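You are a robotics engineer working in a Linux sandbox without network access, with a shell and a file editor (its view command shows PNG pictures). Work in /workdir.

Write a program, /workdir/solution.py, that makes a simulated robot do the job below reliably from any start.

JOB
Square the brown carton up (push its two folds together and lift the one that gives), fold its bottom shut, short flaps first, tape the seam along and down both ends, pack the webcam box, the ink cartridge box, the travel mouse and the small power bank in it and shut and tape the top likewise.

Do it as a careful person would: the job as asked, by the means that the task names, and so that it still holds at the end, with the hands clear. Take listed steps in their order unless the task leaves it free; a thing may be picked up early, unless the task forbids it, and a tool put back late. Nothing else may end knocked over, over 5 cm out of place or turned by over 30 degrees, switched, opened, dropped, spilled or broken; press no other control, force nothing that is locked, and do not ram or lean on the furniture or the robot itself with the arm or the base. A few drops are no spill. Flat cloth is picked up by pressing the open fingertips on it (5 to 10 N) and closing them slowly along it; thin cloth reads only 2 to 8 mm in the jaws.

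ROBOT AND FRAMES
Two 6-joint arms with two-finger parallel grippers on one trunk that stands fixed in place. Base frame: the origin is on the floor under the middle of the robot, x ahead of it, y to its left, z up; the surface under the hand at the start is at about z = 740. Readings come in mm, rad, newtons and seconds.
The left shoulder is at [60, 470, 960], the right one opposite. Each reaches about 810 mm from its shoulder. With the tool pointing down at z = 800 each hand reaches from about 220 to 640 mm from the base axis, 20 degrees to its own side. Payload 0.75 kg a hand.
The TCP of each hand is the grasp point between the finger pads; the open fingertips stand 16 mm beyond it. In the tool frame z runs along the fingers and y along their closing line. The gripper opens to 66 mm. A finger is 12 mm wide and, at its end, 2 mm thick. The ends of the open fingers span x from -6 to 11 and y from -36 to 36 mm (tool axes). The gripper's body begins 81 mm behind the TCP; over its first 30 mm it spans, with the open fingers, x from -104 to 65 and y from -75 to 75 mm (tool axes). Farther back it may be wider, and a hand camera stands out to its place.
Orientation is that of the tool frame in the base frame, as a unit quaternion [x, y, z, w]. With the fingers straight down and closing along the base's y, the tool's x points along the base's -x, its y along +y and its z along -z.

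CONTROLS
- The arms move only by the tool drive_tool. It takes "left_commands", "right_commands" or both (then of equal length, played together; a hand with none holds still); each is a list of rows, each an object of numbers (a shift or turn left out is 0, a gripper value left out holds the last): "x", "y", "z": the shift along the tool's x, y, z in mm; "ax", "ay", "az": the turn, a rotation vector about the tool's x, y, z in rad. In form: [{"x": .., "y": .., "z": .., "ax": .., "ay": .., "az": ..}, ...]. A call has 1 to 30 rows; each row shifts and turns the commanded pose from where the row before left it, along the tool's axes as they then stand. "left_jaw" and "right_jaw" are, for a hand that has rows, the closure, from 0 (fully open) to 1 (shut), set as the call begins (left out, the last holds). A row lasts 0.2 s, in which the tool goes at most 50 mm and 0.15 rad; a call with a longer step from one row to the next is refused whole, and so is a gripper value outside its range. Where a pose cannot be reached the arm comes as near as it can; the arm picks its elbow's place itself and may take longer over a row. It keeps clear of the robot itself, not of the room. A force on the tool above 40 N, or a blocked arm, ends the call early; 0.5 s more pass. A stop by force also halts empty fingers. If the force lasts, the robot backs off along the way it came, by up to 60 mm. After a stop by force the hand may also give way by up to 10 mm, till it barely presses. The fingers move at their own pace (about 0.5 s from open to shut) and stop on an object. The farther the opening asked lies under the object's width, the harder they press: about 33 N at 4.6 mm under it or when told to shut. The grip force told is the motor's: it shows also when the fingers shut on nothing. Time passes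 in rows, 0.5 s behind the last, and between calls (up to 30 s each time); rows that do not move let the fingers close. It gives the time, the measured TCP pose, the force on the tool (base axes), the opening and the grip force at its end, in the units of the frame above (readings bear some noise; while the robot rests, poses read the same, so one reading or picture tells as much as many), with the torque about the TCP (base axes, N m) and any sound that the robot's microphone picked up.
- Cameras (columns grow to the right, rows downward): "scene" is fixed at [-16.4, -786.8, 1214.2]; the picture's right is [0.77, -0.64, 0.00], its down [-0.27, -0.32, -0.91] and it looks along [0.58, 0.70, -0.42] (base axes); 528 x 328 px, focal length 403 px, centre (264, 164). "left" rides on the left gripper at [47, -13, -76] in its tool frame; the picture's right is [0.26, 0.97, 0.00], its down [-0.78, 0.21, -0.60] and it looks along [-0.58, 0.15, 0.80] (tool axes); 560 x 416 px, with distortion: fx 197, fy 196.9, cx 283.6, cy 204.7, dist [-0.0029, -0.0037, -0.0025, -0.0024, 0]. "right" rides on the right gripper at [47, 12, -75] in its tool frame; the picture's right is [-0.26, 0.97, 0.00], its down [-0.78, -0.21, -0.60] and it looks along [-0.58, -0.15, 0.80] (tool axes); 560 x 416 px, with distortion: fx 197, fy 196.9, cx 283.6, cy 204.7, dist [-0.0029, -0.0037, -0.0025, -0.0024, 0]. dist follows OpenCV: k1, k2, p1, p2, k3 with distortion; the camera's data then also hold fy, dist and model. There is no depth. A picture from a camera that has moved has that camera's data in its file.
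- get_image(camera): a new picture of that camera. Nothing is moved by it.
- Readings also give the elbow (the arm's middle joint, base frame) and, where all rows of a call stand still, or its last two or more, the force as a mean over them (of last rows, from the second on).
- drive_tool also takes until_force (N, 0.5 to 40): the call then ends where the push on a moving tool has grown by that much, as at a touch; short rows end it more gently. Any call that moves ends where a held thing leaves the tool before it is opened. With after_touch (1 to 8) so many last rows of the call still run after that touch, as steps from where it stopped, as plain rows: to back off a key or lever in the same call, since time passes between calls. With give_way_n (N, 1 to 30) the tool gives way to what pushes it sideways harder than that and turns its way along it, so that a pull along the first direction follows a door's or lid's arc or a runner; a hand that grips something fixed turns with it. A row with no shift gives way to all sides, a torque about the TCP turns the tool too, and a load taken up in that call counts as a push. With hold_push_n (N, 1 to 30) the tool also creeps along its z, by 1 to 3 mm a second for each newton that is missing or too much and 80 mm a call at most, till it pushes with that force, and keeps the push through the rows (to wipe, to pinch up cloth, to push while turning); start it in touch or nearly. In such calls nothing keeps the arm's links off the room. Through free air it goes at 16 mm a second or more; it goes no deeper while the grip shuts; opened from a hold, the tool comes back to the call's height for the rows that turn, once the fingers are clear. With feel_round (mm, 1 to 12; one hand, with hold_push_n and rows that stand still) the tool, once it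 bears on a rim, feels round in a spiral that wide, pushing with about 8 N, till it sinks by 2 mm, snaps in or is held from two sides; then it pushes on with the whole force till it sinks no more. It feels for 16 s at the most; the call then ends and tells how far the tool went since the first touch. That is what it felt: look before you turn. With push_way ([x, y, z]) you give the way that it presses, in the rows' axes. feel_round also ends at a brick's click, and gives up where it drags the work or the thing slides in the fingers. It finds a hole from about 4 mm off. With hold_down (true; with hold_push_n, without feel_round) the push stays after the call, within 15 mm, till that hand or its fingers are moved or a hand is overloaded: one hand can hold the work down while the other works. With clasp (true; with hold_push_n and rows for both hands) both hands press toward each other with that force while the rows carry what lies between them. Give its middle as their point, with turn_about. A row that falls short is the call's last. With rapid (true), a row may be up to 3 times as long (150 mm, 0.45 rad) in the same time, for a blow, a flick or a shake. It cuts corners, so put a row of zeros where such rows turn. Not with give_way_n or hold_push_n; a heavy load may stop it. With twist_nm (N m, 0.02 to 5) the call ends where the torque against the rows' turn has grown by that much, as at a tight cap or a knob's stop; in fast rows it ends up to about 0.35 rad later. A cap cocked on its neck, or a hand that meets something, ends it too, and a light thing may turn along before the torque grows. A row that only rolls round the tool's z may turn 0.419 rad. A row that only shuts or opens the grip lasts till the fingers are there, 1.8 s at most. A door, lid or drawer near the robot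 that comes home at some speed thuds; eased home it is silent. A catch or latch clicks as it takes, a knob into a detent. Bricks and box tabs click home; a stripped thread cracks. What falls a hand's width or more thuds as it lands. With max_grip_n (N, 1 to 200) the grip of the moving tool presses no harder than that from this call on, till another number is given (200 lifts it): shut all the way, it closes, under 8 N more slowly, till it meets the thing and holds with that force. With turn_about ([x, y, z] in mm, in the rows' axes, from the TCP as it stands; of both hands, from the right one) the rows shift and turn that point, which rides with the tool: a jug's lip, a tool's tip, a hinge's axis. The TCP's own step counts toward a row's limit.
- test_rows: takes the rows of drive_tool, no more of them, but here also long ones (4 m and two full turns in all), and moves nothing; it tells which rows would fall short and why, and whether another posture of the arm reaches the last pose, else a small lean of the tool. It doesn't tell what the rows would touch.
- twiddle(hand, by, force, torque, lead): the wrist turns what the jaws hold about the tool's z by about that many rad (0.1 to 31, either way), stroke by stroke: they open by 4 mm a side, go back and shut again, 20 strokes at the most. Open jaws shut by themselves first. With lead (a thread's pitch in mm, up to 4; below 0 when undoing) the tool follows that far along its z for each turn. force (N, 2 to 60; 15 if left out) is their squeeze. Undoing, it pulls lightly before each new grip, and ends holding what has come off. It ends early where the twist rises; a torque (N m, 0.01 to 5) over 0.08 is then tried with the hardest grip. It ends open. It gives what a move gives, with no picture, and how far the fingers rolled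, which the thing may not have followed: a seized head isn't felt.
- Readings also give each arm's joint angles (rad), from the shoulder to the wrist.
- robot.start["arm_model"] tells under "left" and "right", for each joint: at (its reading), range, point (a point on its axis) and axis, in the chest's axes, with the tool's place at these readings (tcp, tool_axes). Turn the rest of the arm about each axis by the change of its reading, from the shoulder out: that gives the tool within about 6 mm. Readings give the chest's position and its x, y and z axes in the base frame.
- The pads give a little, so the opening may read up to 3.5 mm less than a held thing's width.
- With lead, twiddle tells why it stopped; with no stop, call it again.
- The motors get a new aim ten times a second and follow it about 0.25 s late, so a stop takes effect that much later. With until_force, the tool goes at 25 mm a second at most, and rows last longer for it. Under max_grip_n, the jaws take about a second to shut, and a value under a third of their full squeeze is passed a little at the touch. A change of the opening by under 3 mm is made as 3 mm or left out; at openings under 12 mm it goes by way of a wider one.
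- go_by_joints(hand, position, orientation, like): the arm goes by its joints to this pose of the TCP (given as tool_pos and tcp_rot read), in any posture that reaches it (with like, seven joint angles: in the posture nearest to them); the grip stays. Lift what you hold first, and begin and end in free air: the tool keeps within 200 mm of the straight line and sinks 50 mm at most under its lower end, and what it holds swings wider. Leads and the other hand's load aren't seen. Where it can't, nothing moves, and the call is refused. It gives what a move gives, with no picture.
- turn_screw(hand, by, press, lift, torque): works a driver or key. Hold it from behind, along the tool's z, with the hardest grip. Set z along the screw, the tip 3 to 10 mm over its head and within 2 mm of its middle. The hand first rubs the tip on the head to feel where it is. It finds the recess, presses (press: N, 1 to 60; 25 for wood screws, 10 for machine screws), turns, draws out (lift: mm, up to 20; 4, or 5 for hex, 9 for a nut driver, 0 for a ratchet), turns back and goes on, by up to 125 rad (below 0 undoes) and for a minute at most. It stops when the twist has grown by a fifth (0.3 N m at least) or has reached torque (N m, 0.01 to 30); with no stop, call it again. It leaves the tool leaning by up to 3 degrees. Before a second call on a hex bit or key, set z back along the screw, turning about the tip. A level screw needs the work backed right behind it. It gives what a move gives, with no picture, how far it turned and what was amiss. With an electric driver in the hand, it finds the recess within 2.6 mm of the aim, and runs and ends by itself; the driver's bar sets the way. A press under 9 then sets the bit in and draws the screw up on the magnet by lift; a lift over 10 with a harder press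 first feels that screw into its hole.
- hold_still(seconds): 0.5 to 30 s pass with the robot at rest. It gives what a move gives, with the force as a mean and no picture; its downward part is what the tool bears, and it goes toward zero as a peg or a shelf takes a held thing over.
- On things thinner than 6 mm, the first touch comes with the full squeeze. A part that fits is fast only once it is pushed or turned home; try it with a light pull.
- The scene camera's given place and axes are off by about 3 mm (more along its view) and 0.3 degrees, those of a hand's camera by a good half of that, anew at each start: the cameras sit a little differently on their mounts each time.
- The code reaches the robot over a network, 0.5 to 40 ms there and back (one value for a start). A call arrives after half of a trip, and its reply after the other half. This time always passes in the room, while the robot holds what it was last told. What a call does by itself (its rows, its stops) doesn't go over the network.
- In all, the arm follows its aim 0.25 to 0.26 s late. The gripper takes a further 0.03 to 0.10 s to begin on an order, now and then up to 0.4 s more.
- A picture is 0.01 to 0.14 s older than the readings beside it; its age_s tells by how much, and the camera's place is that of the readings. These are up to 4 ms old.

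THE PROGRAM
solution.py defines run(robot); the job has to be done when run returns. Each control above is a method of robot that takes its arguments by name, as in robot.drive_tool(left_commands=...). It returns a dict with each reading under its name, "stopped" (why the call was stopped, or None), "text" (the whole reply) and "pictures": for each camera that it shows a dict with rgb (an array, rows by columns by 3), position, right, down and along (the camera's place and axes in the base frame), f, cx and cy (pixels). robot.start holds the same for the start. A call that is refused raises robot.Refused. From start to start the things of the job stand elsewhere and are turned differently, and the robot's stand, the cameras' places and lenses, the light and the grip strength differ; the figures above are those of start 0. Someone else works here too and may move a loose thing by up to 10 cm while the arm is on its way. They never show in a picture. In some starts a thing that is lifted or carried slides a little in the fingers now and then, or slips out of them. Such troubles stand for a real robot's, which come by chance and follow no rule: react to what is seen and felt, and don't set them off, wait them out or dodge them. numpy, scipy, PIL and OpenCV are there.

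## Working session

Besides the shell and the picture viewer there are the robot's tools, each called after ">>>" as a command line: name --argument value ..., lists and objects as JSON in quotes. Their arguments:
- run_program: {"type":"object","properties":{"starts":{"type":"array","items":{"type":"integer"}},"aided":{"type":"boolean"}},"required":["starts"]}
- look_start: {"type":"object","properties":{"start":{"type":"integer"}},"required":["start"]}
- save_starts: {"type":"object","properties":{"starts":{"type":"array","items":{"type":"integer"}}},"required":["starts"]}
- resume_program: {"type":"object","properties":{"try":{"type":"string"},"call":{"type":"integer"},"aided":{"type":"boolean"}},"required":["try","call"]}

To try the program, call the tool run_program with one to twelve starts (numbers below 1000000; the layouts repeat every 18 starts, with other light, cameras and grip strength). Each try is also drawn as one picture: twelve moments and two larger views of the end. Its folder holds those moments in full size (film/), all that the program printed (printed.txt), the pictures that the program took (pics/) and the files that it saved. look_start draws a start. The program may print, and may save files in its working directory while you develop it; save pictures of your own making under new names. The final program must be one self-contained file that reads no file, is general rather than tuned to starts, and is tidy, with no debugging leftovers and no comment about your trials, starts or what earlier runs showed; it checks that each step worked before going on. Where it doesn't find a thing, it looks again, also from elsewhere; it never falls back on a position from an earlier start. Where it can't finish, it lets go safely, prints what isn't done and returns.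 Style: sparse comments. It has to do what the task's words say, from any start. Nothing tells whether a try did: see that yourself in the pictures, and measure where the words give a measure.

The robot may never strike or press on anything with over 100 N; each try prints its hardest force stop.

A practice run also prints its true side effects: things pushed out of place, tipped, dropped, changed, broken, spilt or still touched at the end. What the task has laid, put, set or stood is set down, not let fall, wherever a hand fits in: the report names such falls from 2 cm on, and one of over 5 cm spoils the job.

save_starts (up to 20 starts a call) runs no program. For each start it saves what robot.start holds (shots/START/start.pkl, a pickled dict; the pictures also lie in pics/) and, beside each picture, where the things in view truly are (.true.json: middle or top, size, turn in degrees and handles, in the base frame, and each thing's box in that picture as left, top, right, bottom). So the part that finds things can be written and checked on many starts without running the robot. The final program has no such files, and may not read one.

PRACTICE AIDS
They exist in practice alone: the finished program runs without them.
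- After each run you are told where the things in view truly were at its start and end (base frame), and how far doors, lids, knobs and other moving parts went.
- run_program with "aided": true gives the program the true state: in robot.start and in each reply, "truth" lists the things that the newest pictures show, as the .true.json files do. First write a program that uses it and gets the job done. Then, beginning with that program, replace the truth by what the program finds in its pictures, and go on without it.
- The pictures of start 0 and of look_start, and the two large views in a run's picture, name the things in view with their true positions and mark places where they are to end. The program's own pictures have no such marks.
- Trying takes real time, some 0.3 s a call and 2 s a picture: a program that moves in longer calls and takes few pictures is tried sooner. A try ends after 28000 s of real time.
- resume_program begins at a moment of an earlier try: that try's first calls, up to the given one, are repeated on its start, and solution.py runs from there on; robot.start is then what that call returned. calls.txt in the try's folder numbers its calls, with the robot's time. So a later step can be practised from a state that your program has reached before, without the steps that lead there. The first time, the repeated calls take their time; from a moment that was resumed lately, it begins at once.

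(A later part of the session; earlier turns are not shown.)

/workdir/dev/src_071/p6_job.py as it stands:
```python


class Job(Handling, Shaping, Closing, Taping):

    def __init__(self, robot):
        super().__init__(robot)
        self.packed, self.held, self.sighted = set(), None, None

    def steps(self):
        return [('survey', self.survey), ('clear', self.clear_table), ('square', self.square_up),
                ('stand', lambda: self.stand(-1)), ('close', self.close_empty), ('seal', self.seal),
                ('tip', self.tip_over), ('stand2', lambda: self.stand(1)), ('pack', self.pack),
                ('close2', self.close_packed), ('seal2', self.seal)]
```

```bash
cd /workdir; sed -n 460,888p src/p5_steps.py
```

```text
        body.settle('left')
        body.go(left=pinch(20, 22), step=18, rest=1)
        body.grip('left', 0)
        body.go(left=[carried(share) for share in (0.15, 0.3, 0.45, 0.6, 0.8, 1)], step=22, rest=2)
        body.settle('left', within=6)
        body.go(left=carried(1, -2), step=8, rest=1)
        body.grip('left', 40)
        body.go(left=carried(1, 0, 90), step=20)

    def tip_over(self, lying):
        """Squeezes the standing carton between the hands and lays it on its long wall."""
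        body, goal = self.body, lying.spot + 113 * EY

        def poses(angle, **details):
            return self.clasp(goal, 0, angle, **details)

        self.slide(goal, 0)
        for angle in (15, 30, 45, 60):
            self.through(poses(angle - 7, force=6), poses(angle, force=6), step=12, rest=1)
        self.through(poses(66, force=2), dict(poses(72), left=poses(70, gap=40)['left']), step=15)
        body.go(right=[poses(angle, height=height)['right'] for angle, height in ((80, 160), (86, 195))], step=15)
        body.go(right=moved(poses(86, height=215)['right'], 120 * EZ))


class Closing(Workplace):
    """Folds the flaps at the upper end."""

    STIFFNESS = 0.1, 0.24

    def finger(self, hand, flap, along, angle, out, off=3):
        """Shut fingers on the outer face of a flap."""
        carton, side = self.carton, self.body.arms[hand].side
        if flap > 1:
            rotation = tool(carton.yaw + (-65 if side > 0 else 85), 36, -90 * side)
        else:
            tilt = rot(carton.pose[1][:, 1], -side * np.interp(angle, (80, 165), ((24, 10)[flap], 2)))
            pitch = np.interp(angle - out / 8, (-15, 60), ((12, 36)[flap], 15 if flap and along < 0 else 12))
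            rotation = tilt @ tool(carton.yaw - 90 * side, pitch)
        return on(carton.on_flap(flap, angle, out, along, off), rotation)

    def pushing(self, hand, flap, along, angle, out, force):
        pose = self.finger(hand, flap, along, angle, out)
        return self.body.arms[hand].bearing(pose, force * self.carton.flap_way(flap, angle + 90), placed(vec(*TIP), pose))

    def above(self, hand, flap, along):
        return self.finger(hand, flap, along, min(self.carton.upper[flap], 40) / 2, 118, 36)

    def miss(self, hand, flap, along, angle, out):
        """The way from the fingertip to its place on the flap."""
        return self.carton.on_flap(flap, angle, out, along, 3) - placed(vec(*TIP), self.body.pose(hand))

    def bend(self, **jobs):
        """Folds flaps, each job being a flap, a place along it and an angle. Flaps folded less than flat end pressed.

        The fingers keep in step and at first slide toward the hinges, so that they press the carton down
        rather than push it away."""
        body, rest = self.body, self.carton.upper
        body.go(rest=1, **{hand: [self.above(hand, flap, along), self.finger(hand, flap, along, rest[flap], 65, 16)]
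                           for hand, (flap, along, _) in jobs.items()})
        body.settle(*jobs)
        trim = dict.fromkeys(jobs, np.zeros(3))
        for turn in (3, 12, 22, 33, 46, 60, 75, 90, 110, 130, 145, 165):
            aims = {hand: (flap, along, min(rest[flap] + turn, last), np.interp(turn, (3, 60), (63, 52)) - 4 * (flap < 2))
                    for hand, (flap, along, last) in jobs.items()}
            for _ in range(3):
                body.go(step=12, rest=1, **{
                    hand: moved(self.pushing(hand, *aim, 1 + self.STIFFNESS[aim[0] > 1] * min(aim[2] - rest[aim[0]], 45)),
                                trim[hand]) for hand, aim in aims.items()})
                misses = {hand: self.miss(hand, *aim) for hand, aim in aims.items()}
                trim = {hand: capped(trim[hand] + 0.7 * misses[hand], 28) for hand in jobs}
                if max(map(norm, misses.values())) < 7:
                    break
            if max(map(norm, misses.values())) > 19:
                raise Setback('a flap is caught')
            if all(aims[hand][2] == jobs[hand][2] for hand in jobs):
                break
        pressing = {hand: moved(self.pushing(hand, flap, along, last + 13, 50, 18), trim[hand] * (1, 1, 0))
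                    for hand, (flap, along, last) in jobs.items() if last <= 90}
        if pressing:
            body.go(step=12, rest=1, **pressing)

    def fold_short_flaps(self, hold_far):
        """Bends them in well past flat, since they spring back. The far one may be held down instead."""
        jobs = {'left': (0, -14, 153), 'right': (1, -21, 90) if hold_far else (1, 14, 153)}
        self.travel(left_jaw=1, right_jaw=1, **{hand: self.above(hand, *jobs[hand][:2]) for hand in HANDS})
        self.bend(**jobs)
        self.body.wait(4)
        self.body.go(step=20, **{hand: [self.finger(hand, *jobs[hand][:2], *stage) for stage in ((130, 47), (80, 47), (15, 115))]
                                 for hand in HANDS[:2 - hold_far]})
        self.carton = replace(self.carton, upper=(90, 90) + self.carton.upper[2:])

    def fold_long_flaps(self, **places):
        self.bend(**{hand: (2 + HANDS.index(hand), x, 78) for hand, x in places.items()})
        for hand in places:
            self.carton = self.carton.folded(2 + HANDS.index(hand), 88)

    def let_rise(self, hand, x):
        flap = 2 + HANDS.index(hand)
        self.body.go(**{hand: [self.finger(hand, flap, x, 45, 55, 10), self.finger(hand, flap, x, 10, 95, 0)]})
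        self.carton = self.carton.folded(flap, 47)

    def straddling(self, angle, off):
        return on(self.carton.on_flap(2, angle, 42, -50, off), tool(self.carton.yaw - 10, 35), (9, 33, 16))

    def straddle(self, x):
        """While the right hand keeps its flap down, the left one comes to hold both."""
        body = self.body
        self.let_rise('left', x)
        body.go(left=self.straddling(30, 75), left_jaw=0, rest=1)
        self.carton = replace(self.carton, shear=90)
        self.see_flaps(body.look(*CAMERAS), [2, 3], range(0, 95, 7))
        if self.carton.upper[3] < 70 or self.carton.upper[2] < 20:
            raise Setback('the long flaps have not folded')
        body.settle('left')
        body.go(left=[self.straddling(35, 25), self.straddling(65, 0), self.straddling(90, -22)], step=15, rest=1)
        body.go(right=self.finger('right', 3, 50, 90, 40, 80))
        self.carton = replace(self.carton, upper=(90, 90, 88, 88))
        if self.see_flaps(self.watch('right'), [2, 3], range(20, 95, 7)) < 75:
            raise Setback('the long flaps are not held down')

    def close_empty(self):
        for _ in range(2 * (max(self.carton.upper[2:]) < 25)):
            self.fold_short_flaps(False)
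            self.see_upper_end()
            if min(self.carton.upper[:2]) > 84:
                break
        if min(self.carton.upper[:2]) < 70 and max(self.carton.upper[2:]) < 25:
            raise Setback('the short flaps do not stay down')
        self.recentre()
        self.travel(left=self.above('left', 2, 0), right=self.above('right', 3, 0), left_jaw=1, right_jaw=1)
        lead = self.carton.upper[2] - self.carton.upper[3]
        for hands in [HANDS] if abs(lead) < 25 else zip(HANDS if lead > 0 else HANDS[::-1]):
            self.fold_long_flaps(**dict.fromkeys(hands, 0))
        self.let_rise('right', 0)
        self.fold_long_flaps(right=55)
        self.straddle(0)

    def close_packed(self):
        """The far short flap has no room to be bent in, so it is held down till a long flap lies on it."""
        if self.carton.upper[2] < 25:
            self.fold_short_flaps(True)
        else:
            self.travel(left=self.above('left', 2, -20), right=self.above('right', 3, 55), left_jaw=1, right_jaw=1)
        self.fold_long_flaps(left=-20)
        self.body.lift(105, 'right')
        self.body.go(right=self.above('right', 3, 55), rest=1)
        if self.see_flaps(self.body.look(*CAMERAS), [2], range(0, 95, 7)) < 65:
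            raise Setback('a long flap is caught on the short ones')
        self.fold_long_flaps(right=55)
        self.straddle(-20)

    def see_upper_end(self):
        views = self.watch(*HANDS)
        if not self.carton.lower[0]:
            self.see_shear(views, range(78, 109, 6))
        self.see_flaps(views, [2, 3, 0, 1])

    def close(self):
        """Ends with the left hand holding the long flaps down."""
        self.recentre(20 if self.carton.lower[0] or min(self.carton.upper[:2]) > 75 else 65)
        if min(self.carton.upper[2:]) > 78:
            self.travel(left=self.straddling(90, 70), left_jaw=0)
            self.body.settle('left')
            self.body.go(left=self.straddling(90, -22), step=15, rest=1)
        elif self.carton.lower[0]:
            self.close_packed()
        else:
            self.close_empty()


class Taping(Workplace):
    """Works the tape gun, which hangs from the right hand."""

    GRASP, PINCH = vec(46, 0, 1), vec(34, 0, -1)
    CANT = 2
    WALL, RIDE = 124, 12
    ASIDE = vec(400, -400, 1080), tool(20)

    def in_hand(self, pivot):
        """The gun's pose in the hand once it has swung down about the pinch."""
        rotation = rot(EY, -pivot) @ np.diag(vec(1, -1, -1))
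        return -rotation @ self.PINCH, rotation

    def grip_on_gun(self):
        point, yaw = placed(self.GRASP, self.gun), heading(self.gun[1][:, 0])
        poses = [(point, tool(yaw + 180 + skew)) for skew in (0, 3, -3, 6, -6, 9, -9, 12, -12, 15, -15)]
        return next(pose for pose in poses if abs(self.right.solve(self.body.command_for('right', pose))[5]) < 171)

    def see_gun(self):
        self.travel(right=self.right.gaze(placed(vec(90, 0, 0), self.gun), 330, 8), right_jaw=0)
        gun = find_gun(self.body.look(*CAMERAS), self.plan)
        if gun is None:
            raise Setback('the tape gun is not found')
        self.gun = gun

    def take_gun(self):
        body = self.body
        self.see_gun()
        for _ in range(3):
            self.travel(right=moved(self.grip_on_gun(), 100 * EZ))
            body.go(right=moved(self.grip_on_gun(), 55 * EZ), rest=1)
            body.settle('right')
            gun, quality = fit(body.look('right', 'scene'), GUN, self.gun, np.diag(vec(12, 12, 6, 0, 0, 5))[[0, 1, 2, 5]])
            if quality > 0.3:
                self.gun = gun
                break
            body.lift(100, 'right')
            self.see_gun()
        grip = self.grip_on_gun()
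        body.go(right=moved(grip, 35 * EZ), step=12, rest=1)
        body.settle('right', within=1.5)
        body.go(right=grip, step=10, rest=1)
        body.settle('right')
        body.grip('right', 0)
        if body.opening('right') < 10:
            raise Setback('the tape gun is not in the hand')
        self.held, self.gun_home = self.in_hand(40), self.gun_home or self.gun
        body.load['right'] = placed(GUN_POINTS, self.held)
        body.go(right=moved(grip, 250 * EZ), step=20, rest=2)
        self.travel(right=self.ASIDE)

    def see_gun_in_hand(self, views):
        """The gun's pose in the hand, where it turns about the pinch and may slide a little."""
        hand, pinch = self.body.pose('right'), inverse(self.held)[0]
        shape = [Lump(lump.points - pinch) for lump in GUN]
        gun = max((joined(hand, (np.zeros(3), self.in_hand(pivot)[1])) for pivot in range(16, 61, 4)),
                  key=lambda pose: support(views, shape, pose, grain=6)[0][0])
        screens = [Lump(placed(lump.points, joined(inverse(gun), self.carton.pose))) for lump in self.carton.shape()]
        freedom = (np.kron(np.eye(2), gun[1].T) * vec(4, 0, 3, 0, 5, 0)[:, None])[::2]
        gun, quality = fit(views, shape, gun, freedom, screens)
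        if quality < 0.22 or self.body.opening('right') < 10:
            raise Setback('the tape gun is not seen in the hand')
        return joined(inverse(hand), (placed(-pinch, gun), gun[1]))

    @staticmethod
    def pivot_of(held):
        return heading(placed(ROLLER, held)[[0, 2]])

    def follow(self, view):
        """Follows the carton's small shifts in the scene camera, as the hands' cameras are too near."""
        seen, quality = (self.sighted or self.carton).fitted([view], 16, 8)
        if quality > 0.35:
            if self.sighted:
                self.carton = replace(self.carton, pose=joined(seen.pose, joined(inverse(self.sighted.pose), self.carton.pose)))
            self.sighted = seen

    def sight(self):
        views = self.body.look('left', 'scene')
        self.follow(views[-1])
        self.held = self.see_gun_in_hand(views)

    def cant_at(self, x):
        return np.interp(x, (110, 124), (self.CANT, 0))

    def roller_at(self, x, z, lean, push=(0, 0)):
        """The hand's pose with the roller over the seam, the handle leaning ahead, and pushing so."""
        along, across, _ = self.carton.pose[1].T
        point, force = self.carton.rim(x, 0, z), push[0] * along + push[1] * EZ
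        gun = on(point, rot(across, -lean) @ np.c_[-EZ, along, -across] @ rot(EY, self.cant_at(x)), ROLLER)
        pose = self.right.bearing(joined(gun, inverse(self.held)), force, point)
        return moved(pose, -0.4 * (push[0] <= 0) * ((placed(ROLLER, joined(pose, self.held)) - point) @ across) * across)

    def roller(self):
        """Where the roller is, measured from the middle of the upper rim."""
        point = placed(ROLLER, joined(self.body.pose('right'), self.held))
        return placed(point, inverse(self.carton.pose)) - 50.5 * EZ

    def steer(self, cant, gain=0.6):
        """Brings the roller back toward the seam and its axle back to level."""
        hand, across = self.body.pose('right'), self.carton.pose[1][:, 1]
        gun = joined(hand, self.held)
        righting = gain * (cant - np.degrees(np.arcsin(gun[1][:, 0] @ across))) * np.cross(gun[1][:, 0], across)
        lever = placed(ROLLER, gun) - hand[0]
        shift, turn = self.body.bias['right']
        self.body.bias['right'] = (shift + lever - rot(righting) @ lever - gain * np.clip(self.roller()[1], -8, 8) * across,
                                   turn + righting)

    def roll(self, *stages, step=12):
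        """Leads the roller on, and tells whether tape has run out."""
        body = self.body
        body.heard = ''
        body.go(right=[self.roller_at(*stage) for stage in stages], step=step, rest=1)
        self.steer(self.cant_at(stages[-1][0]))
        return 'rip' in body.heard

    def hover(self, *stages):
        """Brings the roller to a place off the carton, truly in line with the seam."""
        self.body.go(right=[self.roller_at(*stage) for stage in stages], step=22, rest=1)
        self.body.settle('right')

    def lean_for(self, x, heights, leans):
        """The first of the leans that the arm reaches there, clear of the robot's deck and of what stands behind."""
        backdrop = KDTree(np.r_[self.backdrop, [vec(9999, 0, 0)] * 6])

        def margin(pose):
            points = placed(np.r_[HAND_POINTS, placed(GUN_POINTS, self.held)], pose)
            return min(self.right.ease(pose) + 5, pose[0][2] - 903, backdrop.query(points, 6)[0][:, -1].min() - 32)

        return max(leans, key=lambda lean: min(0, *(margin(self.roller_at(x, z, lean)) for z in heights)))

    def tape_far_end(self):
        """A push across the handle pries the fingers, so it starts light and grows as the roller climbs."""
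        self.travel(right=self.roller_at(120, 60, 4))
        self.locate(self.body.look('left', 'scene'), shift=14, turn=7)
        self.sighted = None
        self.sight()
        lean = self.lean_for(143, (10, -40), range(-30, 7, 4))
        for more in (0, 2, 4):
            self.hover((140, 32, lean / 2), (144, 10, lean))
            self.sight()
            self.hover((142, -36, lean))
            laid = [self.roll((self.WALL, z, lean, (-force - more, 0))) for z, force in ((-36, 4.5), (-2, 8))]
            self.body.go(right=self.roller_at(138, -5, lean), step=22)
            if any(laid):
                self.hover((130, 28, lean / 3), (96, 30, 0))
                return
        raise Setback('the tape does not take')

    def over_carton(self, x, y, z, turn=50):
        return on(self.carton.rim(x, y, z), tool(self.carton.yaw - turn, 38, -90))

    def roll_seam(self, start, goal):
        """Rolls along the top. The roller is set down afresh where it has strayed or no tape has run."""
        for again in range(3):
            self.sight()
            x, y, z = self.roller()
            if again or z > 21 or abs(y) > 5:
                if z < 21:
                    self.hover((x, 30, 0))
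                    self.sight()
                self.hover((start, 29, 0))
                self.roll((start - 4, self.RIDE, 0, (0, -15)))
            if self.roll((goal - 13, self.RIDE, 0, (0, -15))):
                return
        raise Setback('the tape does not take')

    def tape_top(self):
        """Once the tape holds the flaps, the left hand makes way."""
        self.roll_seam(90, 38)
        above = moved(self.body.pose('left'), 45 * EZ)
        self.body.go(left=[above, moved(above, 130 * self.carton.pose[1][:, 1]), self.over_carton(-50, 160, 100, 65)])
        self.roll_seam(40, -26)
        self.roll_seam(-24, -88)

    def tape_near_end(self):
        """The left hand holds the carton on the seam, where the push cannot turn it."""
        body, lean = self.body, self.lean_for(-self.WALL, (-50,), range(72, 55, -4))
        self.hover((-100, 32, 0), (-130, 30, 30), (-143, 8, lean))
        self.sight()
        body.go(left=[self.over_carton(0, 60, 50), self.over_carton(0, 3, 20)], left_jaw=1, rest=1)
        body.settle('left')
        body.go(left=self.left.bearing(self.over_carton(0, 3, 0), -15 * EZ, self.carton.rim(0, 3)), step=8, rest=1)
        self.follow(*body.look('scene'))
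        for more in (0, 3, 5):
            self.hover((-141, -27, lean))
            if any(self.roll((-self.WALL, z, lean, (force + more, 0))) for z, force in ((-27, 5.5), (-33, 8))):
                self.roll((-self.WALL, -52, lean, (9 + more, 0)))
                break
        body.go(right=[self.roller_at(*stage) for stage in ((-155, -42, 55), (-175, 0, 25), (-160, 80, 0))], step=22)
        body.go(left=[self.over_carton(0, 10, 50), self.over_carton(30, 150, 120)])
        body.go(right=self.roller_at(-20, 95, 0))

    def lowering(self, skew, lean):
        """The hand's way in laying the gun down, roller first, so that it swings back to level."""
        yaw, pitch = heading(self.gun_home[1][:, 0]) + skew, self.pivot_of(self.held) - lean
        roller = placed(vec(100, 0, -3), self.gun_home) + 140 * toward(yaw)
        stages = [(pitch, 80), (pitch, 35)] + [(angle, 0) for angle in np.linspace(pitch, 0, 5)] + [(0, 100)]
        return [(roller + (208 * sin(angle) + height) * EZ - 208 * cos(angle) * toward(yaw), tool(yaw, lean, 180))
                for angle, height in stages]

    def return_gun(self):
        body = self.body

        def merit(way):
            twist = np.ptp([self.right.solve(pose)[5] for pose in way])
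            return min(-10, 90 - twist, *map(self.right.ease, way))

        way = max((self.lowering(skew, lean) for skew in sorted(range(-20, 21, 4), key=abs) for lean in (12, 0, 24)),
                  key=merit)
        self.travel(right=self.ASIDE)
        self.travel(right=way[0])
        body.go(right=way[1], rest=1)
        body.settle('right')
        body.go(right=way[2:-1], step=15, rest=1)
        body.grip('right', 66)
        body.load['right'] = np.zeros((0, 3))
        self.held, self.gun = None, self.gun_home
        body.go(right=way[-1])

    def seal(self):
        """Up the far end, along the seam and down the near end, in one strip."""
        self.take_gun()
        self.tape_far_end()
        self.tape_top()
        self.tape_near_end()
        self.return_gun()

    def tape_length(self, views, start, way, normal):
        """How far tape, which is redder than card, runs unbroken from a point of the seam."""
        carton, steps = self.carton, np.arange(8, 216, 4)
        points = carton.rim(*start) + (steps[:, None, None] * way + np.outer((-12, 0, 12, -52, -38, 38, 52), EY)) @ carton.pose[1].T
        covered = np.zeros(len(steps), bool)
        for view in views:
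            if unit(view.position - points[0, 1]) @ carton.pose[1] @ normal > 0.15:
                tone = view.read(view.shades(), points) @ vec(1, -1, 0)
                covered |= ((np.median(tone[:, :3], axis=1) - np.median(tone[:, 3:], axis=1) > 0.08)
                            & (view.read(view.clear, points).min(axis=1) > 0.99))
        return 4 + 4 * np.argmin(np.r_[covered, False])

    def tape_cover(self, views):
        self.locate(views, shift=8, turn=3)
        return [self.tape_length(views, *face) for face in (((113, 0, 0), -EZ, EX), ((108, 0, 3), -EX, EZ),
                                                            ((-113, 0, 0), -EZ, -EX))]

    def is_taped(self):
        carton = self.carton
        self.travel(left=self.left.gaze(carton.rim(-90, 0, -10), 380, 35),
                    right=self.right.gaze(carton.rim(111, 0, -20), 270, 45, carton.yaw + 125))
        far, top, near = self.tape_cover(self.body.look(*CAMERAS))
        self.watch('right')
        return top >= 204 and min(far, near) >= 32

    def tidy_gun(self):
        self.see_gun()
        shift = placed(vec(100, 0, 0), self.gun) - placed(vec(100, 0, 0), self.gun_home)
        if norm(shift) < 35 and norm(turn_between(self.gun[1], self.gun_home[1])) < 25:
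            return True
        self.take_gun()
        self.return_gun()
```

```bash
cd /workdir; cat src/p6_job.py src/p4_shapes.py
```

```text
class Job(Handling, Shaping, Closing, Taping):
    """Each step looks first and acts only if its work is not done; it returns True once it sees that it is."""

    TRIES = 7

    def steps(self):
        return [('finding the things', self.survey),
                ('clearing room for the carton', self.clear_table),
                ('squaring the carton up', self.square_up),
                ('standing it bottom up', lambda: self.stand_up(False)),
                ('shutting and taping its bottom', self.shut),
                ('laying it on its side', self.lay_down),
                ('standing it on its bottom', lambda: self.stand_up(True)),
                ('packing it', self.pack),
                ('shutting and taping its top', self.shut),
                ('putting the tape gun back', self.tidy_gun)]

    def shut(self):
        self.see_upper_end()
        if min(self.carton.upper[2:]) > 78 and self.is_taped():
            return True
        self.close()
        self.seal()

    def withdraw(self, hand):
        pose = self.body.pose(hand)
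        back, height = -30 * pose[1][:, 2], 1020 - pose[0][2]
        if hand == 'right' and self.held:
            x, y, z = self.roller()
            back = 30 * np.sign(x) * self.carton.pose[1][:, 0] * (z < 5 and abs(y) < 110)
            height = 90 - z
        if height > 10:
            inward = 0.3 * height * toward(self.body.arms[hand].radial(pose[0]) + 180)
            self.body.go(step=20, rest=1, **{hand: [moved(pose, back), moved(pose, back + 0.7 * height * EZ),
                                                    moved(pose, back + height * EZ + inward)]})

    def back_off(self):
        """Gets the hands clear, and lays down what they hold."""
        body = self.body
        if self.held and body.opening('right') < 10:
            self.held, body.load['right'] = None, np.zeros((0, 3))
        if not self.carried and 1.5 < body.opening('left') < 10:
            body.grip('left', 40)
        if not self.held and body.opening('right') > 1.5:
            body.grip('right', 66)
        for hand in HANDS[::-1] if self.held else HANDS:
            with suppress(Setback):
                self.withdraw(hand)
        if self.carried:
            self.put_down()
        if self.held:
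            self.return_gun()

    def recover(self, trouble):
        print('Setback:', trouble)
        for _ in range(3):
            with suppress(Setback, self.body.robot.Refused):
                return self.back_off()

    def complete(self, step):
        for _ in range(self.TRIES):
            try:
                if step():
                    return True
            except (Setback, self.body.robot.Refused) as trouble:
                self.recover(trouble)
        return False

    def run(self):
        steps = self.steps()
        while steps and self.complete(steps[0][1]):
            del steps[0]
        if steps:
            self.recover('no further try is left')
        print('Not done: ' + ', '.join(name for name, _ in steps) if steps else 'The job is done.')


def run(robot):
    Job(robot).run()


# ---------------------------------------------------------------- shapes and their fitting

class Lump:
    """A convex solid."""

    def __init__(self, points):
        hull = ConvexHull(points)
        face, corner = np.nonzero(hull.neighbors > np.arange(len(hull.neighbors))[:, None])
        self.points, self.planes, self.sides = points, hull.equations, (face, hull.neighbors[face, corner])
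        self.ends = points[hull.simplices[face[:, None], (corner[:, None] + [1, 2]) % 3]]
        self.sharp = (self.planes[self.sides[0], :3] * self.planes[self.sides[1], :3]).sum(axis=1) < 0.5

    def lines(self, eye):
        facing = self.planes @ np.r_[eye, 1] > 0
        a, b = facing[self.sides[0]], facing[self.sides[1]]
        return self.ends[(a != b) | (a & self.sharp)]

    def hides(self, points, eye):
        height = points @ self.planes[:, :3].T + self.planes[:, 3] + 0.2
        slope = (eye - points) @ self.planes[:, :3].T
        crossing = -height / np.where(np.abs(slope) < 1e-9, 1e-9, slope)
        return np.where(slope < 0, crossing, 0.008).max(axis=1) < np.where(slope < 0, 1, crossing).min(axis=1)


def sheet(*quad):
    quad = vec(*quad)
    half = 0.5 * unit(np.cross(quad[1] - quad[0], quad[3] - quad[0]))
    return Lump(np.r_[quad + half, quad - half])


def drum(x, y, radius, heights):
    return Lump(vec(*(vec(x, y, z) + radius * toward(angle) for z in heights for angle in range(0, 360, 12))))


def trace(view, lumps, pose, screens=()):
    """Points on the edges that the view would see, and the vectors that its edge field should have there."""
    eye = (view.position - pose[0]) @ pose[1]
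    lines = np.concatenate([lump.lines(eye) for lump in lumps])
    pixels = view.project(placed(lines, pose))
    run = (pixels[:, 1] - pixels[:, 0]) @ [1, 1j]
    length = np.where((np.abs(pixels) < 2000).all(axis=(1, 2)), np.abs(run), 0)
    marks, reach = np.arange(0, length.sum(), 2.5), np.cumsum(length)
    line = np.searchsorted(reach, marks, 'right').clip(0, len(lines) - 1)
    share = ((reach[line] - marks) / length[line])[:, None]
    points = share * lines[line, 0] + (1 - share) * lines[line, 1]
    for lump in list(lumps) + list(screens):
        seen = ~lump.hides(points, eye)
        points, line = points[seen], line[seen]
    points = placed(points, pose)
    pixels = view.project(points).round().astype(int)
    kept = np.flatnonzero((pixels >= 0).all(axis=1) & (pixels < view.clear.shape[::-1]).all(axis=1))
    kept = kept[view.clear[pixels[kept, 1], pixels[kept, 0]]]
    kept = kept[np.unique(pixels[kept] // 3 @ [1, 1000], return_index=True)[1]]
    normal = -(run[line[kept]] / length[line[kept]]) ** 2
    return points[kept], np.c_[normal.real, normal.imag]


def support(views, lumps, pose, moves=np.zeros((1, 6)), grain=2.0, screens=()):
    """How well the edges show after each move (shift and turn), and how many points tell."""
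    turns = Rotation.from_rotvec(moves[:, 3:], degrees=True).as_matrix()
    total, count = np.zeros(len(moves)), 0
    for view in views:
        points, normals = trace(view, lumps, pose, screens)
        if len(points) < 5:
            continue
        every = len(points) * len(moves) // 150000 + 1
        blur = np.clip(grain * view.focal[0] / norm(points.mean(axis=0) - view.position), 1.1, 8)
        tried = (points[::every] - pose[0]) @ turns.transpose(0, 2, 1) + (pose[0] + moves[:, None, :3])
        field = view.read(view.edges(1.1 * 1.5 ** np.round(np.log(blur / 1.1) / np.log(1.5))), tried)
        total += len(points) * (field * normals[::every]).sum(axis=2).clip(-0.3, 0.9).mean(axis=1)
        count += len(points)
    return total / (count + 10), count


def fit(views, lumps, pose, freedom, screens=()):
    """Moves the shape within its freedom (rows of greatest shift and turn) to where its edges show best."""
    size = np.concatenate([lump.points for lump in lumps]).std(axis=0).max()
    reach = np.linalg.norm(freedom * np.repeat([1, np.radians(1.5 * size)], 3), axis=1)
    dice = np.random.default_rng(0)

    def best(pose, grain, span, number):
        shares = np.minimum(1, span / reach)
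        count = int(np.clip(np.prod(np.maximum(1, 2.4 * shares * reach / grain)), 250, 25000))
        moves = np.r_[np.zeros((1, len(reach))), dice.uniform(-1, 1, (count, len(reach)))] * shares
        scores = support(views, lumps, pose, moves @ freedom, grain, screens)[0]
        for _ in range(number):
            move = moves[scores.argmax()]
            scores[(np.abs(moves - move) * reach).max(axis=1) < 2.5 * grain] = -1
            move = move @ freedom
            yield pose[0] + move[:3], rot(move[3:]) @ pose[1]

    coarse, found = np.clip(reach.max() / 5, 2.5, 9), []
    for guess in best(pose, coarse, reach.max(), 1 + int(min(reach.max() / 12, 5))):
        for grain, span in ((0.6 * coarse, 1.5 * coarse), (2, coarse), (1, 2.5)):
            guess = next(best(guess, grain, span, 1))
        found.append((guess, support(views, lumps, guess, screens=screens)[0][0]))
    return max(found, key=lambda result: result[1])


def sliding(shift, turn):
    return np.diag(vec(shift, shift, 0, 0, 0, turn))[[0, 1, 5]]


@dataclass(frozen=True)
class Carton:
    """The tube's axis is z. Flaps are in the order -x, +x, +y, -y; those at +z are the upper ones."""
    pose: tuple
    shear: float = 90
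    upper: tuple = (0, 0, 0, 0)
    lower: tuple = (0, 0, 0, 0)

    @classmethod
    def lying(cls, spot, yaw, shear=90, **flaps):
        """On the table with its +y wall, whose middle is at the spot."""
        along = toward(yaw)
        centre = vec(*spot[:2], TABLE + 3.7 + 75 * sin(shear)) + 75 * cos(shear) * along
        return cls((centre, np.c_[along, -EZ, np.cross(EZ, along)]), shear, **flaps)

    @classmethod
    def standing(cls, spot, yaw, taped):
        return cls((vec(*spot[:2], TABLE + (52.4 if taped else 126.5)), rot(EZ, yaw)), 90 if taped else 96,
                   lower=(90 * taped,) * 4)

    @property
    def yaw(self):
        return heading(self.pose[1][:, 0])

    @property
    def upright(self):
        return self.pose[1][2, 2] > 0.5

    @property
    def spot(self):
        return vec(*(self.pose[0] - 75 * cos(self.shear) * self.pose[1][:, 0])[:2], TABLE)

    def rim(self, x, y, z=0):
        """A point, measured from the middle of the upper rim."""
        return placed(vec(x, y, 50.5 + z), self.pose)

    def flap_way(self, index, angle):
        """The direction from the hinge of an upper flap to its edge, when it is folded in by the angle."""
        return self.pose[1] @ (cos(angle) * EZ + sin(angle) * (EX, -EX, -EY, EY)[index])

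    def on_flap(self, index, angle, out, along=0, off=0):
        """A point that far out on an upper flap at this angle, and off its outer face."""
        hinge = ((-111, along, -3.5), (111, along, -3.5), (along, 76), (along, -76))[index]
        return self.rim(*hinge) + out * self.flap_way(index, angle) + off * self.flap_way(index, angle - 90)

    def sheared(self, shear):
        if self.upright:
            return replace(self, shear=shear)
        return self.lying(self.spot, self.yaw, shear, upper=self.upper, lower=self.lower)

    def folded(self, index, angle):
        return replace(self, upper=self.upper[:index] + (angle,) + self.upper[index + 1:])

    def shape(self):
        lean, half = 75 * cos(self.shear), 75 * sin(self.shear) + 2
        posts = vec((-111 + lean, -half, 0), (-111 - lean, half, 0), (111 - lean, half, 0), (111 + lean, -half, 0))
        walls = [(posts[i], posts[(i + 1) % 4], height) for i, height in ((0, 47), (2, 47), (1, 50.5), (3, 50.5))]
        lumps = [sheet(a - height * EZ, b - height * EZ, b + height * EZ, a + height * EZ) for a, b, height in walls]
        for end, angles in ((EZ, self.upper), (-EZ, self.lower)):
            for (a, b, height), angle in zip(walls, angles):
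                along = unit(b - a)
                out = 75.5 * (cos(angle) * end + sin(angle) * np.cross(along, EZ))
                a, b = a + 3 * along + height * end, b - 3 * along + height * end
                lumps.append(sheet(a, b, b + out, a + out))
        return lumps

    def block(self):
        points = np.concatenate([lump.points for lump in self.shape()])
        low, high = points.min(axis=0), points.max(axis=0)
        return (placed((low + high) / 2, self.pose), self.pose[1]), (high - low) / 2

    def evidence(self, views, grain=2.0):
        quality, count = support(views, self.shape(), self.pose, grain=grain)
        return (quality[0] - 0.15) * count

    def fitted(self, views, shift, turn):
        pose, quality = fit(views, self.shape(), self.pose, sliding(shift, turn))
        return replace(self, pose=pose), quality

    def with_flaps_seen(self, views, indices, angles):
        carton = self
        for index in indices:
            carton = max((carton.folded(index, angle) for angle in angles), key=lambda c: c.evidence(views, 4))
            carton = max((carton.folded(index, carton.upper[index] + change) for change in range(-4, 5, 2)),
                         key=lambda c: c.evidence(views))
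        return carton


@dataclass(frozen=True)
class Item:
    """Its pose is that of the middle of its foot; x runs along its length."""
    name: str
    colour: str
    size: tuple
    bite: float
    rounded: bool = False
    pose: tuple = None

    def shape(self):
        length, width, height = self.size
        if not self.rounded:
            return [Lump(corners((-length / 2, length / 2), (-width / 2, width / 2), (0, height)))]
        return [Lump(vec(*(13 * EZ + (cos(rise) * toward(angle) + sin(rise) * EZ)
                           * (length / 2, width / 2, height - 13 if rise > 0 else 13)
                           for rise in (-50, -20, 0, 20, 40, 60, 80) for angle in range(0, 360, 15))))]

    def block(self):
        return moved(self.pose, self.size[2] / 2 * EZ), vec(*self.size) / 2

    def grip(self, pitch, turn):
        """The hand's pose on it, leaning along its length."""
        yaw = heading(self.pose[1][:, 0]) + turn
        return on(self.pose[0] + 0.6 * pitch * toward(yaw) + (self.size[2] - self.bite) * EZ, tool(yaw, pitch))


ITEMS = (Item('ink cartridge box', 'purple', (90, 36, 48), 19), Item('webcam box', 'green', (85, 52, 50), 21),
         Item('travel mouse', 'red', (94, 55, 33), 26, True), Item('small power bank', 'white', (98, 44, 23), 17))
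ROLLER, HUB = vec(236.5, -33, 0), vec(130, 28, 0)
GUN = [Lump(corners((-55, 75), (-9.5, 9.5), (-15, 15))), drum(*HUB[:2], 52, (-24, 24)), drum(*HUB[:2], 36, (-25, 25)),
       drum(*ROLLER[:2], 12, (-26, 26)),
       Lump(vec(*((x, y, z) for x, y in ((53, -15), (235, -38), (242, -28), (160, 43), (53, 43)) for z in (-29, -26))))]
GUN_POINTS = np.concatenate([lump.points for lump in GUN])


# ---------------------------------------------------------------- finding things

WOOD = vec(165, 128, 83)


def coloured(shades, colour):
    red, green, blue = np.moveaxis(shades, -1, 0)
    return {'green': lambda: (green - red > 0.12) & (green - blue > 0.02),
            'purple': lambda: (blue - green > 0.12) & (red - green > 0.03),
            'red': lambda: (red - green > 0.65) & (green - blue < 0.35),
            'blue': lambda: (blue - red > 0.3) & (green > red),
            'orange': lambda: (red - green > 0.36) & (green - blue > 0.52),
            'white': lambda: (np.abs(red - blue - 0.1) < 0.2) & (np.abs(red - green) < 0.18) & (green > 4.6),
            'wood': lambda: (np.abs(red - blue - 0.65) < 0.22) & (np.abs(red - green - 0.24) < 0.1) & (green > 4.2)}[colour]()


class Plan:
    """The table from above, as a grid."""

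    CELL = 4.0

    def __init__(self, xs=(140, 860), ys=(-900, 640)):
        self.x, self.y = np.arange(*xs, self.CELL), np.arange(*ys, self.CELL)
        self.points = np.stack(np.meshgrid(self.x, self.y, [TABLE], indexing='ij'), axis=-1)[:, :, 0]

    def paint(self, views, image_of, height=0):
        """The mean of what the views show at a height over the table; steep, near views count most."""
        total, weights = 0, 1e-9
        for view in views:
            points = self.points + height * EZ
            rays = view.position - points
            weight = (rays[..., 2] ** 2 * view.focal[0] / (rays ** 2).sum(axis=2) ** 1.5) ** 2
            weight = weight * (view.read(view.clear, points) > 0.99)
            total, weights = total + weight * view.read(image_of(view), points), weights + weight
        return total / (weights + 2e-4)

    def share(self, views, colour, height=0):
        return self.paint(views, lambda view: coloured(view.shades(), colour), height)

    def spots(self, views, colour, height, radius, allowed=True):
        """Middles of patches of a colour, the plainest first."""
        share = self.share(views, colour, height)
        strength = allowed * (cv2.GaussianBlur(share, None, 0.5 * radius / self.CELL)
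                              - cv2.GaussianBlur(share, None, 2.5 * radius / self.CELL))
        for _ in range(3):
            spot, value = self.points.reshape(-1, 3)[strength.argmax()], strength.max()
            if value > 0.06:
                yield spot, value
            strength[np.linalg.norm(self.points - spot, axis=2) < 2.5 * radius] = 0


def balance(body, views):
    """Sets the cameras' gains so that the table has the same colour in all of them."""
    patch = corners(range(330, 560, 10), range(-560, 100, 10), (TABLE,))[None]
    for camera, gain in body.gains.items():
        colours = np.concatenate([view.read(view.rgb, patch)[view.read(view.clear, patch) > 0.99]
                                  for view in views if view.camera == camera] + [WOOD[None]])
        colours = colours[np.abs(np.log((colours[:, 0] + 1) / (colours[:, 2] + 1)) - 0.68) < 0.25]
        gain[:] = WOOD / np.median(colours[colours[:, 0] >= np.median(colours[:, 0])], axis=0)


def sharpest(views, point, number):
    """The views that have the point and its surroundings largest."""
    ring = point + corners((-60, 0, 60), (-60, 0, 60), (0,))[None]
    return sorted(views, key=lambda view: -view.read(view.clear, ring).mean() * view.focal[0]
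                  * (view.position - point)[2] / norm(view.position - point) ** 2)[:number]


def find_item(views, item, plan, allowed, sure=0.25):
    """The item where its colour and its edges are seen, or None."""
    shape, found = item.shape(), [(0, None)]
    for spot, strength in plan.spots(views, item.colour, 0.8 * item.size[2], 24, allowed):
        near = sharpest(views, spot, 5)
        poses = [(spot, rot(EZ, yaw)) for yaw in range(0, 180, 15)]
        shifts = np.c_[corners(range(-16, 17, 4), range(-16, 17, 4), (0,)), np.zeros((81, 3))]
        poses.sort(key=lambda pose: -support(near, shape, pose, shifts, 4)[0].max())
        for pose in poses[:2]:
            pose, quality = fit(near, shape, pose, sliding(18, 14))
            found.append((quality * strength ** 0.5 * (quality > sure), replace(item, pose=pose)))
    return max(found, key=lambda result: result[0])[1]


def find_outline(views, item, plan, allowed):
    """The item by its edges alone, for white on white."""
    shape, spots, guesses = item.shape(), plan.points[allowed], []
    tiles = np.round(spots[:, :2] / 100)
    for tile in np.unique(tiles, axis=0):
        inside = spots[(tiles == tile).all(axis=1)]
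        middle = inside.mean(axis=0)
        for yaw in range(0, 180, 9):
            scores = support(views, shape, (middle, rot(EZ, yaw)), np.c_[inside - middle, 0 * inside], 3)[0]
            guesses.append((scores.max(), (inside[scores.argmax()], rot(EZ, yaw))))
    guesses.sort(key=lambda guess: -guess[0])
    pose, quality = max((fit(views, shape, pose, sliding(8, 7)) for _, pose in guesses[:8]), key=lambda found: found[1])
    return replace(item, pose=pose) if quality > 0.44 else None


def find_flat_carton(views):
    found = []
    for x in (310, 410, 510):
        near = sharpest(views, vec(x, -230, TABLE), 6)
        for yaw in range(-130, -49, 20):
            carton = Carton.lying((x, -170), yaw, 2)
            found.append(Carton(fit(near, carton.shape(), carton.pose, sliding(1, 12) * (60, 230, 0, 0, 0, 1))[0], 2))
    carton = max(found, key=lambda carton: carton.evidence(views, 3))
    carton, quality = carton.fitted(sharpest(views, carton.pose[0], 8), 8, 3)
    return carton if quality > 0.25 else None


def find_gun(views, plan):
    found = [(None, 0.25)]
    for spot, _ in plan.spots(views, 'blue', 54, 30, plan.points[..., 1] < -200):
        near = sharpest(views, spot, 6)
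        poses = [(spot + 29 * EZ - rot(EZ, yaw) @ HUB, rot(EZ, yaw)) for yaw in range(-70, 71, 4)]
        pose = max(poses, key=lambda pose: support(near, GUN, pose, grain=6)[0][0])
        found.append(fit(near, GUN, pose, sliding(15, 6)))
    return max(found, key=lambda result: result[1])[0]


def map_table(views, plan):
    """The wooden top's front edge and left edge, and the cells that show a bare top."""
    wood, white = plan.share(views, 'wood') > 0.5, plan.share(views, 'white') > 0.5
    front = plan.x[np.argmax(wood[:, (plan.y > -700) & (plan.y < 100)].mean(axis=1) > 0.6)]
    deep = (plan.x > front) & (plan.x < front + 450)
    left = plan.y[np.flatnonzero(wood[deep].mean(axis=0) > 0.3)[-1]]
    x, y = plan.points[..., 0], plan.points[..., 1]
    return front, left, (x > front) & ((wood & (y < left)) | (white & (y > left + 15)))
```

```bash
cd /workdir; cat src/p1_geometry.py src/p2_body.py
```

```text
"""Makes up a flat carton, tapes its bottom, packs four things into it and tapes its top."""
from contextlib import suppress
from dataclasses import dataclass, replace
from itertools import combinations, cycle, product

import cv2
import numpy as np
from scipy.spatial import ConvexHull, KDTree
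from scipy.spatial.transform import Rotation

EX, EY, EZ = np.eye(3)
HANDS = ('left', 'right')
TABLE = 740.0


class Setback(Exception):
    """A step went wrong and may be tried again."""


# ---------------------------------------------------------------- geometry
# Lengths are mm and angles degrees. A pose is a pair (position, rotation matrix).

def vec(*values):
    return np.array(values, float)


def norm(v):
    return float(np.linalg.norm(v))


def unit(v):
    return v / (np.linalg.norm(v, axis=-1, keepdims=True) + 1e-12)


def capped(v, length):
    return v * min(1, length / (norm(v) + 1e-12))


def sin(angle):
    return np.sin(np.radians(angle))


def cos(angle):
    return np.cos(np.radians(angle))


def wrap(angle, period=360):
    return (angle + period / 2) % period - period / 2


def heading(v):
    return float(np.degrees(np.arctan2(v[1], v[0])))


def toward(azimuth):
    return vec(cos(azimuth), sin(azimuth), 0)


def rot(axis, angle=1.0):
    return cv2.Rodrigues(np.radians(np.asarray(axis, float) * angle))[0]


def turn_between(a, b):
    return np.degrees(Rotation.from_matrix(b @ a.T).as_rotvec())


def blend(a, b, share):
    return a[0] + share * (b[0] - a[0]), rot(turn_between(a[1], b[1]), share) @ a[1]


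def moved(pose, shift):
    return pose[0] + shift, pose[1]


def placed(points, pose):
    return pose[0] + points @ pose[1].T


def joined(outer, inner):
    return placed(inner[0], outer), outer[1] @ inner[1]


def inverse(pose):
    return -pose[0] @ pose[1], pose[1].T


def frame(z, y):
    z = unit(z)
    y = unit(y - z * (y @ z))
    return np.c_[np.cross(y, z), y, z]


def tool(azimuth, lean=0, roll=0):
    """Fingers leaning from straight down toward the azimuth."""
    return rot(EZ, azimuth) @ rot(EY, 180 - lean) @ rot(EZ, roll)


TIP, FRONT_OF_TIP, BACK_OF_TIP = (3, 0, 16), (-4, 0, 16), (9, 0, 16)


def on(point, rotation, spot=TIP):
    """The pose that brings a spot of the tool to the point."""
    return point - rotation @ vec(*spot), rotation


def corners(xs, ys, zs):
    return np.array(list(product(xs, ys, zs)), float)


def hand_parts(opening):
    """The gripper as convex lumps in the tool frame."""
    gap = opening / 2
    fingers = [np.r_[corners((-4, 10), (gap, gap + 2), (16,)), corners((-26, 26), (gap, gap + 26), (-43, -72))]
               * (1, side, 1) for side in (1, -1)]
    return fingers + [corners((-30, 30), (-75, 75), (-72, -98)), corners((40, 62), (-22, 22), (-72, -95)),
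                      corners((-118, -70), (-21, 21), (-100, -143)), corners((-35, 35), (-35, 35), (-98, -220))]


HAND_POINTS = vec(*(a + share * (b - a) for part in hand_parts(66) for a, b in combinations(part, 2)
                    for share in (0, 0.33, 0.67, 1)))


def room(points, blocks):
    """How far the points keep from blocks, each a pose and half sizes."""
    return min([(np.abs(placed(points, inverse(pose))) - half).max(axis=1).min() for pose, half in blocks] + [999])


class Arm:
    LOW = vec(-172, -100, 30, -172, 4, -172)
    HIGH = vec(172, 68, 170, 172, 124, 172)
    STIFFNESS = vec(66, 280, 280, 70, 200, 10)
    UPPER, LOWER, HAND, CRANK = 305.9, 300.0, 200.0, 11.23

    def __init__(self, name):
        self.side = 1 if name == 'left' else -1
        self.shoulder = vec(60, 470 * self.side, 960)
        self.offsets = np.zeros(6)
        self.mount = np.zeros(6)

    def chain(self, q):
        """Joint axes, points on them and the tool's pose."""
        upper = rot(EZ, -self.side * q[0])
        lower = upper @ rot(EY, q[1] + q[2])
        rolled = lower @ rot(EZ, -self.side * q[3])
        hand = rolled @ rot(EY, q[4]) @ rot(EZ, -self.side * q[5])
        elbow = self.shoulder + self.UPPER * upper @ rot(EY, q[1] + self.CRANK)[:, 2]
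        wrist = elbow + self.LOWER * lower[:, 2]
        axes = [-self.side * EZ, upper[:, 1], upper[:, 1], -self.side * lower[:, 2], rolled[:, 1],
                -self.side * hand[:, 2]]
        points = [self.shoulder, self.shoulder, elbow, wrist, wrist, wrist]
        return np.array(axes), np.array(points), (wrist + self.HAND * hand[:, 2], hand)

    def pose(self, q):
        return self.chain(q)[2]

    def stretch(self, pose):
        return norm(pose[0] - self.HAND * pose[1][:, 2] - self.shoulder)

    def solve(self, pose):
        wrist = pose[0] - self.HAND * pose[1][:, 2] - self.shoulder
        bend = np.arccos(np.clip((wrist @ wrist - self.UPPER ** 2 - self.LOWER ** 2)
                                 / (2 * self.UPPER * self.LOWER), -1, 1))
        slope = (np.arctan2(norm(wrist[:2]), wrist[2])
                 - np.arctan2(self.LOWER * np.sin(bend), self.UPPER + self.LOWER * np.cos(bend)))
        slope, bend = np.degrees([slope, bend])
        m = (rot(EZ, heading(wrist)) @ rot(EY, slope + bend)).T @ pose[1]
        return vec(-self.side * heading(wrist), slope - self.CRANK, bend + self.CRANK,
                   -self.side * heading(m[:, 2]), np.degrees(np.arccos(np.clip(m[2, 2], -1, 1))),
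                   -self.side * heading((-m[2, 0], m[2, 1])))

    def allows(self, q):
        return bool((q > self.LOW).all() and (q < self.HIGH).all())

    def within_reach(self, pose):
        """The pose, drawn in a little if the arm would be overstretched."""
        for _ in range(20):
            q = self.solve(pose)
            if q[1] < self.HIGH[1] - 1 and q[2] > self.LOW[2] + 2:
                break
            pose = moved(pose, 2 * unit(self.shoulder - pose[0] + self.HAND * pose[1][:, 2]))
        return pose

    def ease(self, pose):
        """Above zero where the arm holds the pose well clear of its limits."""
        q = self.solve(pose)
        return min(575 - self.stretch(pose), 3 * (64 - q[1]), 2 * (160 - q[2]), 2 * (160 - abs(q[3])), 3 * (q[4] - 15),
                   2 * (162 - abs(q[5])))

    def radial(self, point):
        return heading(point - self.shoulder)

    def touching(self, point):
        """Shut fingers on a point, as upright as the reach lets them be."""
        return max((on(point, tool(self.radial(point), lean), BACK_OF_TIP) for lean in range(15, 51, 5)),
                   key=lambda pose: min(15, self.ease(pose)))

    def gaze(self, target, distance, lean, azimuth=None):
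        """The pose in which the hand's camera sees the target past the fingers."""
        azimuth = self.radial(target) if azimuth is None else azimuth
        poses = [on(target - (distance + farther) * tool(azimuth, lean + flatter + 7)[:, 2], tool(azimuth, lean + flatter),
                    (47, -13 * self.side, -76))
                 for farther, flatter in ((0, 0), (0, 8), (0, 16), (40, 24), (100, 26), (200, 30), (0, -12), (0, -24))]
        return max(poses, key=lambda pose: min(0, self.ease(pose)))

    def carry(self, pose, q, change):
        """Where something fixed to the tool gets to when the joints change."""
        before, after = self.pose(q), self.pose(q + change)
        turn = after[1] @ before[1].T
        return after[0] + turn @ (pose[0] - before[0]), turn @ pose[1]

    def bearing(self, pose, force, point):
        """The command under which the soft arm, held at the pose, pushes on the point with the force."""
        q = self.solve(pose)
        axes, points, _ = self.chain(q)
        torques = np.cross(axes, point - points) @ force / 1000
        return self.carry(pose, q, np.degrees(torques / self.STIFFNESS))


# ---------------------------------------------------------------- moving

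class Body:
    """Drives the arms to true poses and takes pictures."""

    SAG = vec(0, 0, 5)

    def __init__(self, robot):
        self.robot = robot
        self.reply = robot.start
        self.arms = {hand: Arm(hand) for hand in HANDS}
        self.scene_mount = np.zeros(6)
        self.gains = {camera: np.ones(3) for camera in HANDS + ('scene',)}
        self.aim = {hand: self.reading(hand) for hand in HANDS}
        self.goal = dict(self.aim)
        self.bias = {hand: (np.zeros(3), np.zeros(3)) for hand in HANDS}
        self.load = {hand: np.zeros((0, 3)) for hand in HANDS}
        self.obstacles = []
        self.heard = ''

    def reading(self, hand):
        return vec(*self.reply[hand + '_tool_pos']), Rotation.from_quat(self.reply[hand + '_tcp_rot']).as_matrix()

    def joints(self, hand):
        return np.degrees(self.reply[hand + '_joint angles'])[[0, 1, 3, 4, 5, 6]]

    def opening(self, hand):
        return self.reply[hand + '_opening']

    def pose(self, hand):
        arm = self.arms[hand]
        return arm.carry(self.reading(hand), self.joints(hand), arm.offsets)

    def command_for(self, hand, pose):
        arm = self.arms[hand]
        position, rotation = arm.carry(pose, arm.solve(pose), -arm.offsets)
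        return arm.within_reach((position + self.bias[hand][0], rot(self.bias[hand][1]) @ rotation))

    def play(self, tracks, rest=0, **options):
        """Sends the hands along lists of commanded poses, one row for each."""
        rows = {}
        for hand, track in tracks.items():
            steps = [np.r_[a[1].T @ (b[0] - a[0]), np.radians(a[1].T @ turn_between(a[1], b[1]))]
                     for a, b in zip([self.aim[hand]] + track, track)] + [np.zeros(6)] * rest
            rows[hand] = [dict(zip(('x', 'y', 'z', 'ax', 'ay', 'az'), map(float, step))) for step in steps]
        for first in range(0, max(map(len, rows.values())), 30):
            self.reply = self.robot.drive_tool(**{hand + '_commands': rows[hand][first:first + 30] for hand in rows},
                                               **options)
            self.heard += ' '.join(line for line in self.reply['text'].splitlines() if 'heard' in line)
            if self.reply['stopped'] or 'out of reach' in self.reply['text']:
                for hand in tracks:
                    self.aim[hand], self.goal[hand] = self.reading(hand), self.pose(hand)
                raise Setback(self.reply['stopped'] or 'a pose was out of reach')
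            self.aim.update({hand: track[:first + 30][-1] for hand, track in tracks.items() if track})

    def go(self, step=30, rest=0, **ways):
        """Moves hands along straight lines through poses; further arguments go to the drive."""
        paths = {hand: ways.pop(hand) for hand in HANDS if hand in ways}
        paths = {hand: path if isinstance(path, list) else [path] for hand, path in paths.items()}
        tracks = {hand: [self.aim[hand]] for hand in paths}
        for poses in zip(*paths.values()):
            legs = {hand: (tracks[hand][-1], self.command_for(hand, pose)) for hand, pose in zip(paths, poses)}
            count = max(max(norm(b[0] - a[0]) / step, norm(turn_between(a[1], b[1])) / 7) for a, b in legs.values())
            done = 0
            while done < 0.9999:
                share = min(1 / np.ceil(count + 1e-6), 1 - done)
                for _ in range(4):
                    ahead = {hand: blend(*legs[hand], done + share) for hand in legs}
                    swing = max(np.abs(wrap(self.arms[hand].solve(ahead[hand])
                                            - self.arms[hand].solve(tracks[hand][-1]))).max() for hand in legs)
                    if swing < 11:
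                        break
                    share /= 2
                else:
                    share *= 2
                done += share
                for hand in legs:
                    tracks[hand].append(ahead[hand])
        self.play({hand: track[1:] for hand, track in tracks.items()}, rest, **ways)
        self.goal.update({hand: path[-1] for hand, path in paths.items()})

    def settle(self, *hands, within=2.5):
        """Takes up what the soft joints leave of the way."""
        for _ in range(2):
            off = []
            for hand in hands:
                (position, rotation), goal = self.pose(hand), self.goal[hand]
                if within < norm(goal[0] - position) < 45:
                    shift, turn = self.bias[hand]
                    self.bias[hand] = shift + goal[0] - position, turn + turn_between(rotation, goal[1])
                    off.append(hand)
            if off:
                self.go(rest=1, **{hand: self.goal[hand] for hand in off})

    def lift(self, height, *hands):
        self.go(step=25, **{hand: moved(self.pose(hand), height * EZ) for hand in hands})

    def clearance(self, hand, pose):
        points = placed(np.r_[HAND_POINTS, self.load[hand]], pose)
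        return min(points[:, 2].min() - TABLE - 55, room(points, self.obstacles))

    def swing(self, hand, pose):
        """A way by the joints, arched as far as it takes to keep clear."""
        arm = self.arms[hand]
        start, end = arm.solve(self.aim[hand]), arm.solve(self.command_for(hand, pose))
        if not arm.allows(end):
            raise Setback('a pose is out of reach')
        shares = np.linspace(0, 1, 25)[:, None]
        needed = min(35, *(self.clearance(hand, arm.pose(q)) - 2 for q in (start, end)))
        best = None
        for arch in (0, 6, 12, 20, 30):
            way = start + shares * (end - start) - arch * np.sin(np.pi * shares) ** 0.7 * vec(0, 1, 0, 0, 0, 0)
            gap = min(self.clearance(hand, arm.pose(q)) for q in way)
            if best is None or gap > best[0]:
                best = gap, way
            if gap >= needed:
                break
        return best[1]

    def travel(self, step=38, rest=2, **ways):
        """Takes hands through free air to poses."""
        poses = {hand: ways.pop(hand) for hand in HANDS if hand in ways}
        routes, count = {}, 1
        for hand, pose in poses.items():
            self.bias[hand] = self.SAG, np.zeros(3)
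            way = self.swing(hand, pose)
            stops = [self.arms[hand].pose(q) for q in way]
            costs = np.cumsum([0] + [max(norm(b[0] - a[0]) / step, norm(turn_between(a[1], b[1])) / 7.5,
                                         np.abs(change).max() / 10, 1e-6)
                                     for a, b, change in zip(stops, stops[1:], np.diff(way, axis=0))])
            routes[hand] = way, costs / costs[-1]
            count = max(count, int(costs[-1]) + 2)
        shares = np.linspace(0, 1, count + 1)[1:]
        self.play({hand: [self.arms[hand].pose(vec(*(np.interp(share, costs, joint) for joint in way.T)))
                          for share in shares] for hand, (way, costs) in routes.items()}, rest, **ways)
        self.goal.update(poses)

    def grip(self, hand, width, force=200):
        self.play({hand: []}, 6 if width == 0 else 3, max_grip_n=force, **{hand + '_jaw': 1 - width / 66})

    def wait(self, seconds):
        self.reply = self.robot.hold_still(seconds=seconds)

    def look(self, *cameras):
        return [View(self, camera, self.robot.get_image(camera=camera)['pictures'][camera]) for camera in cameras]
```

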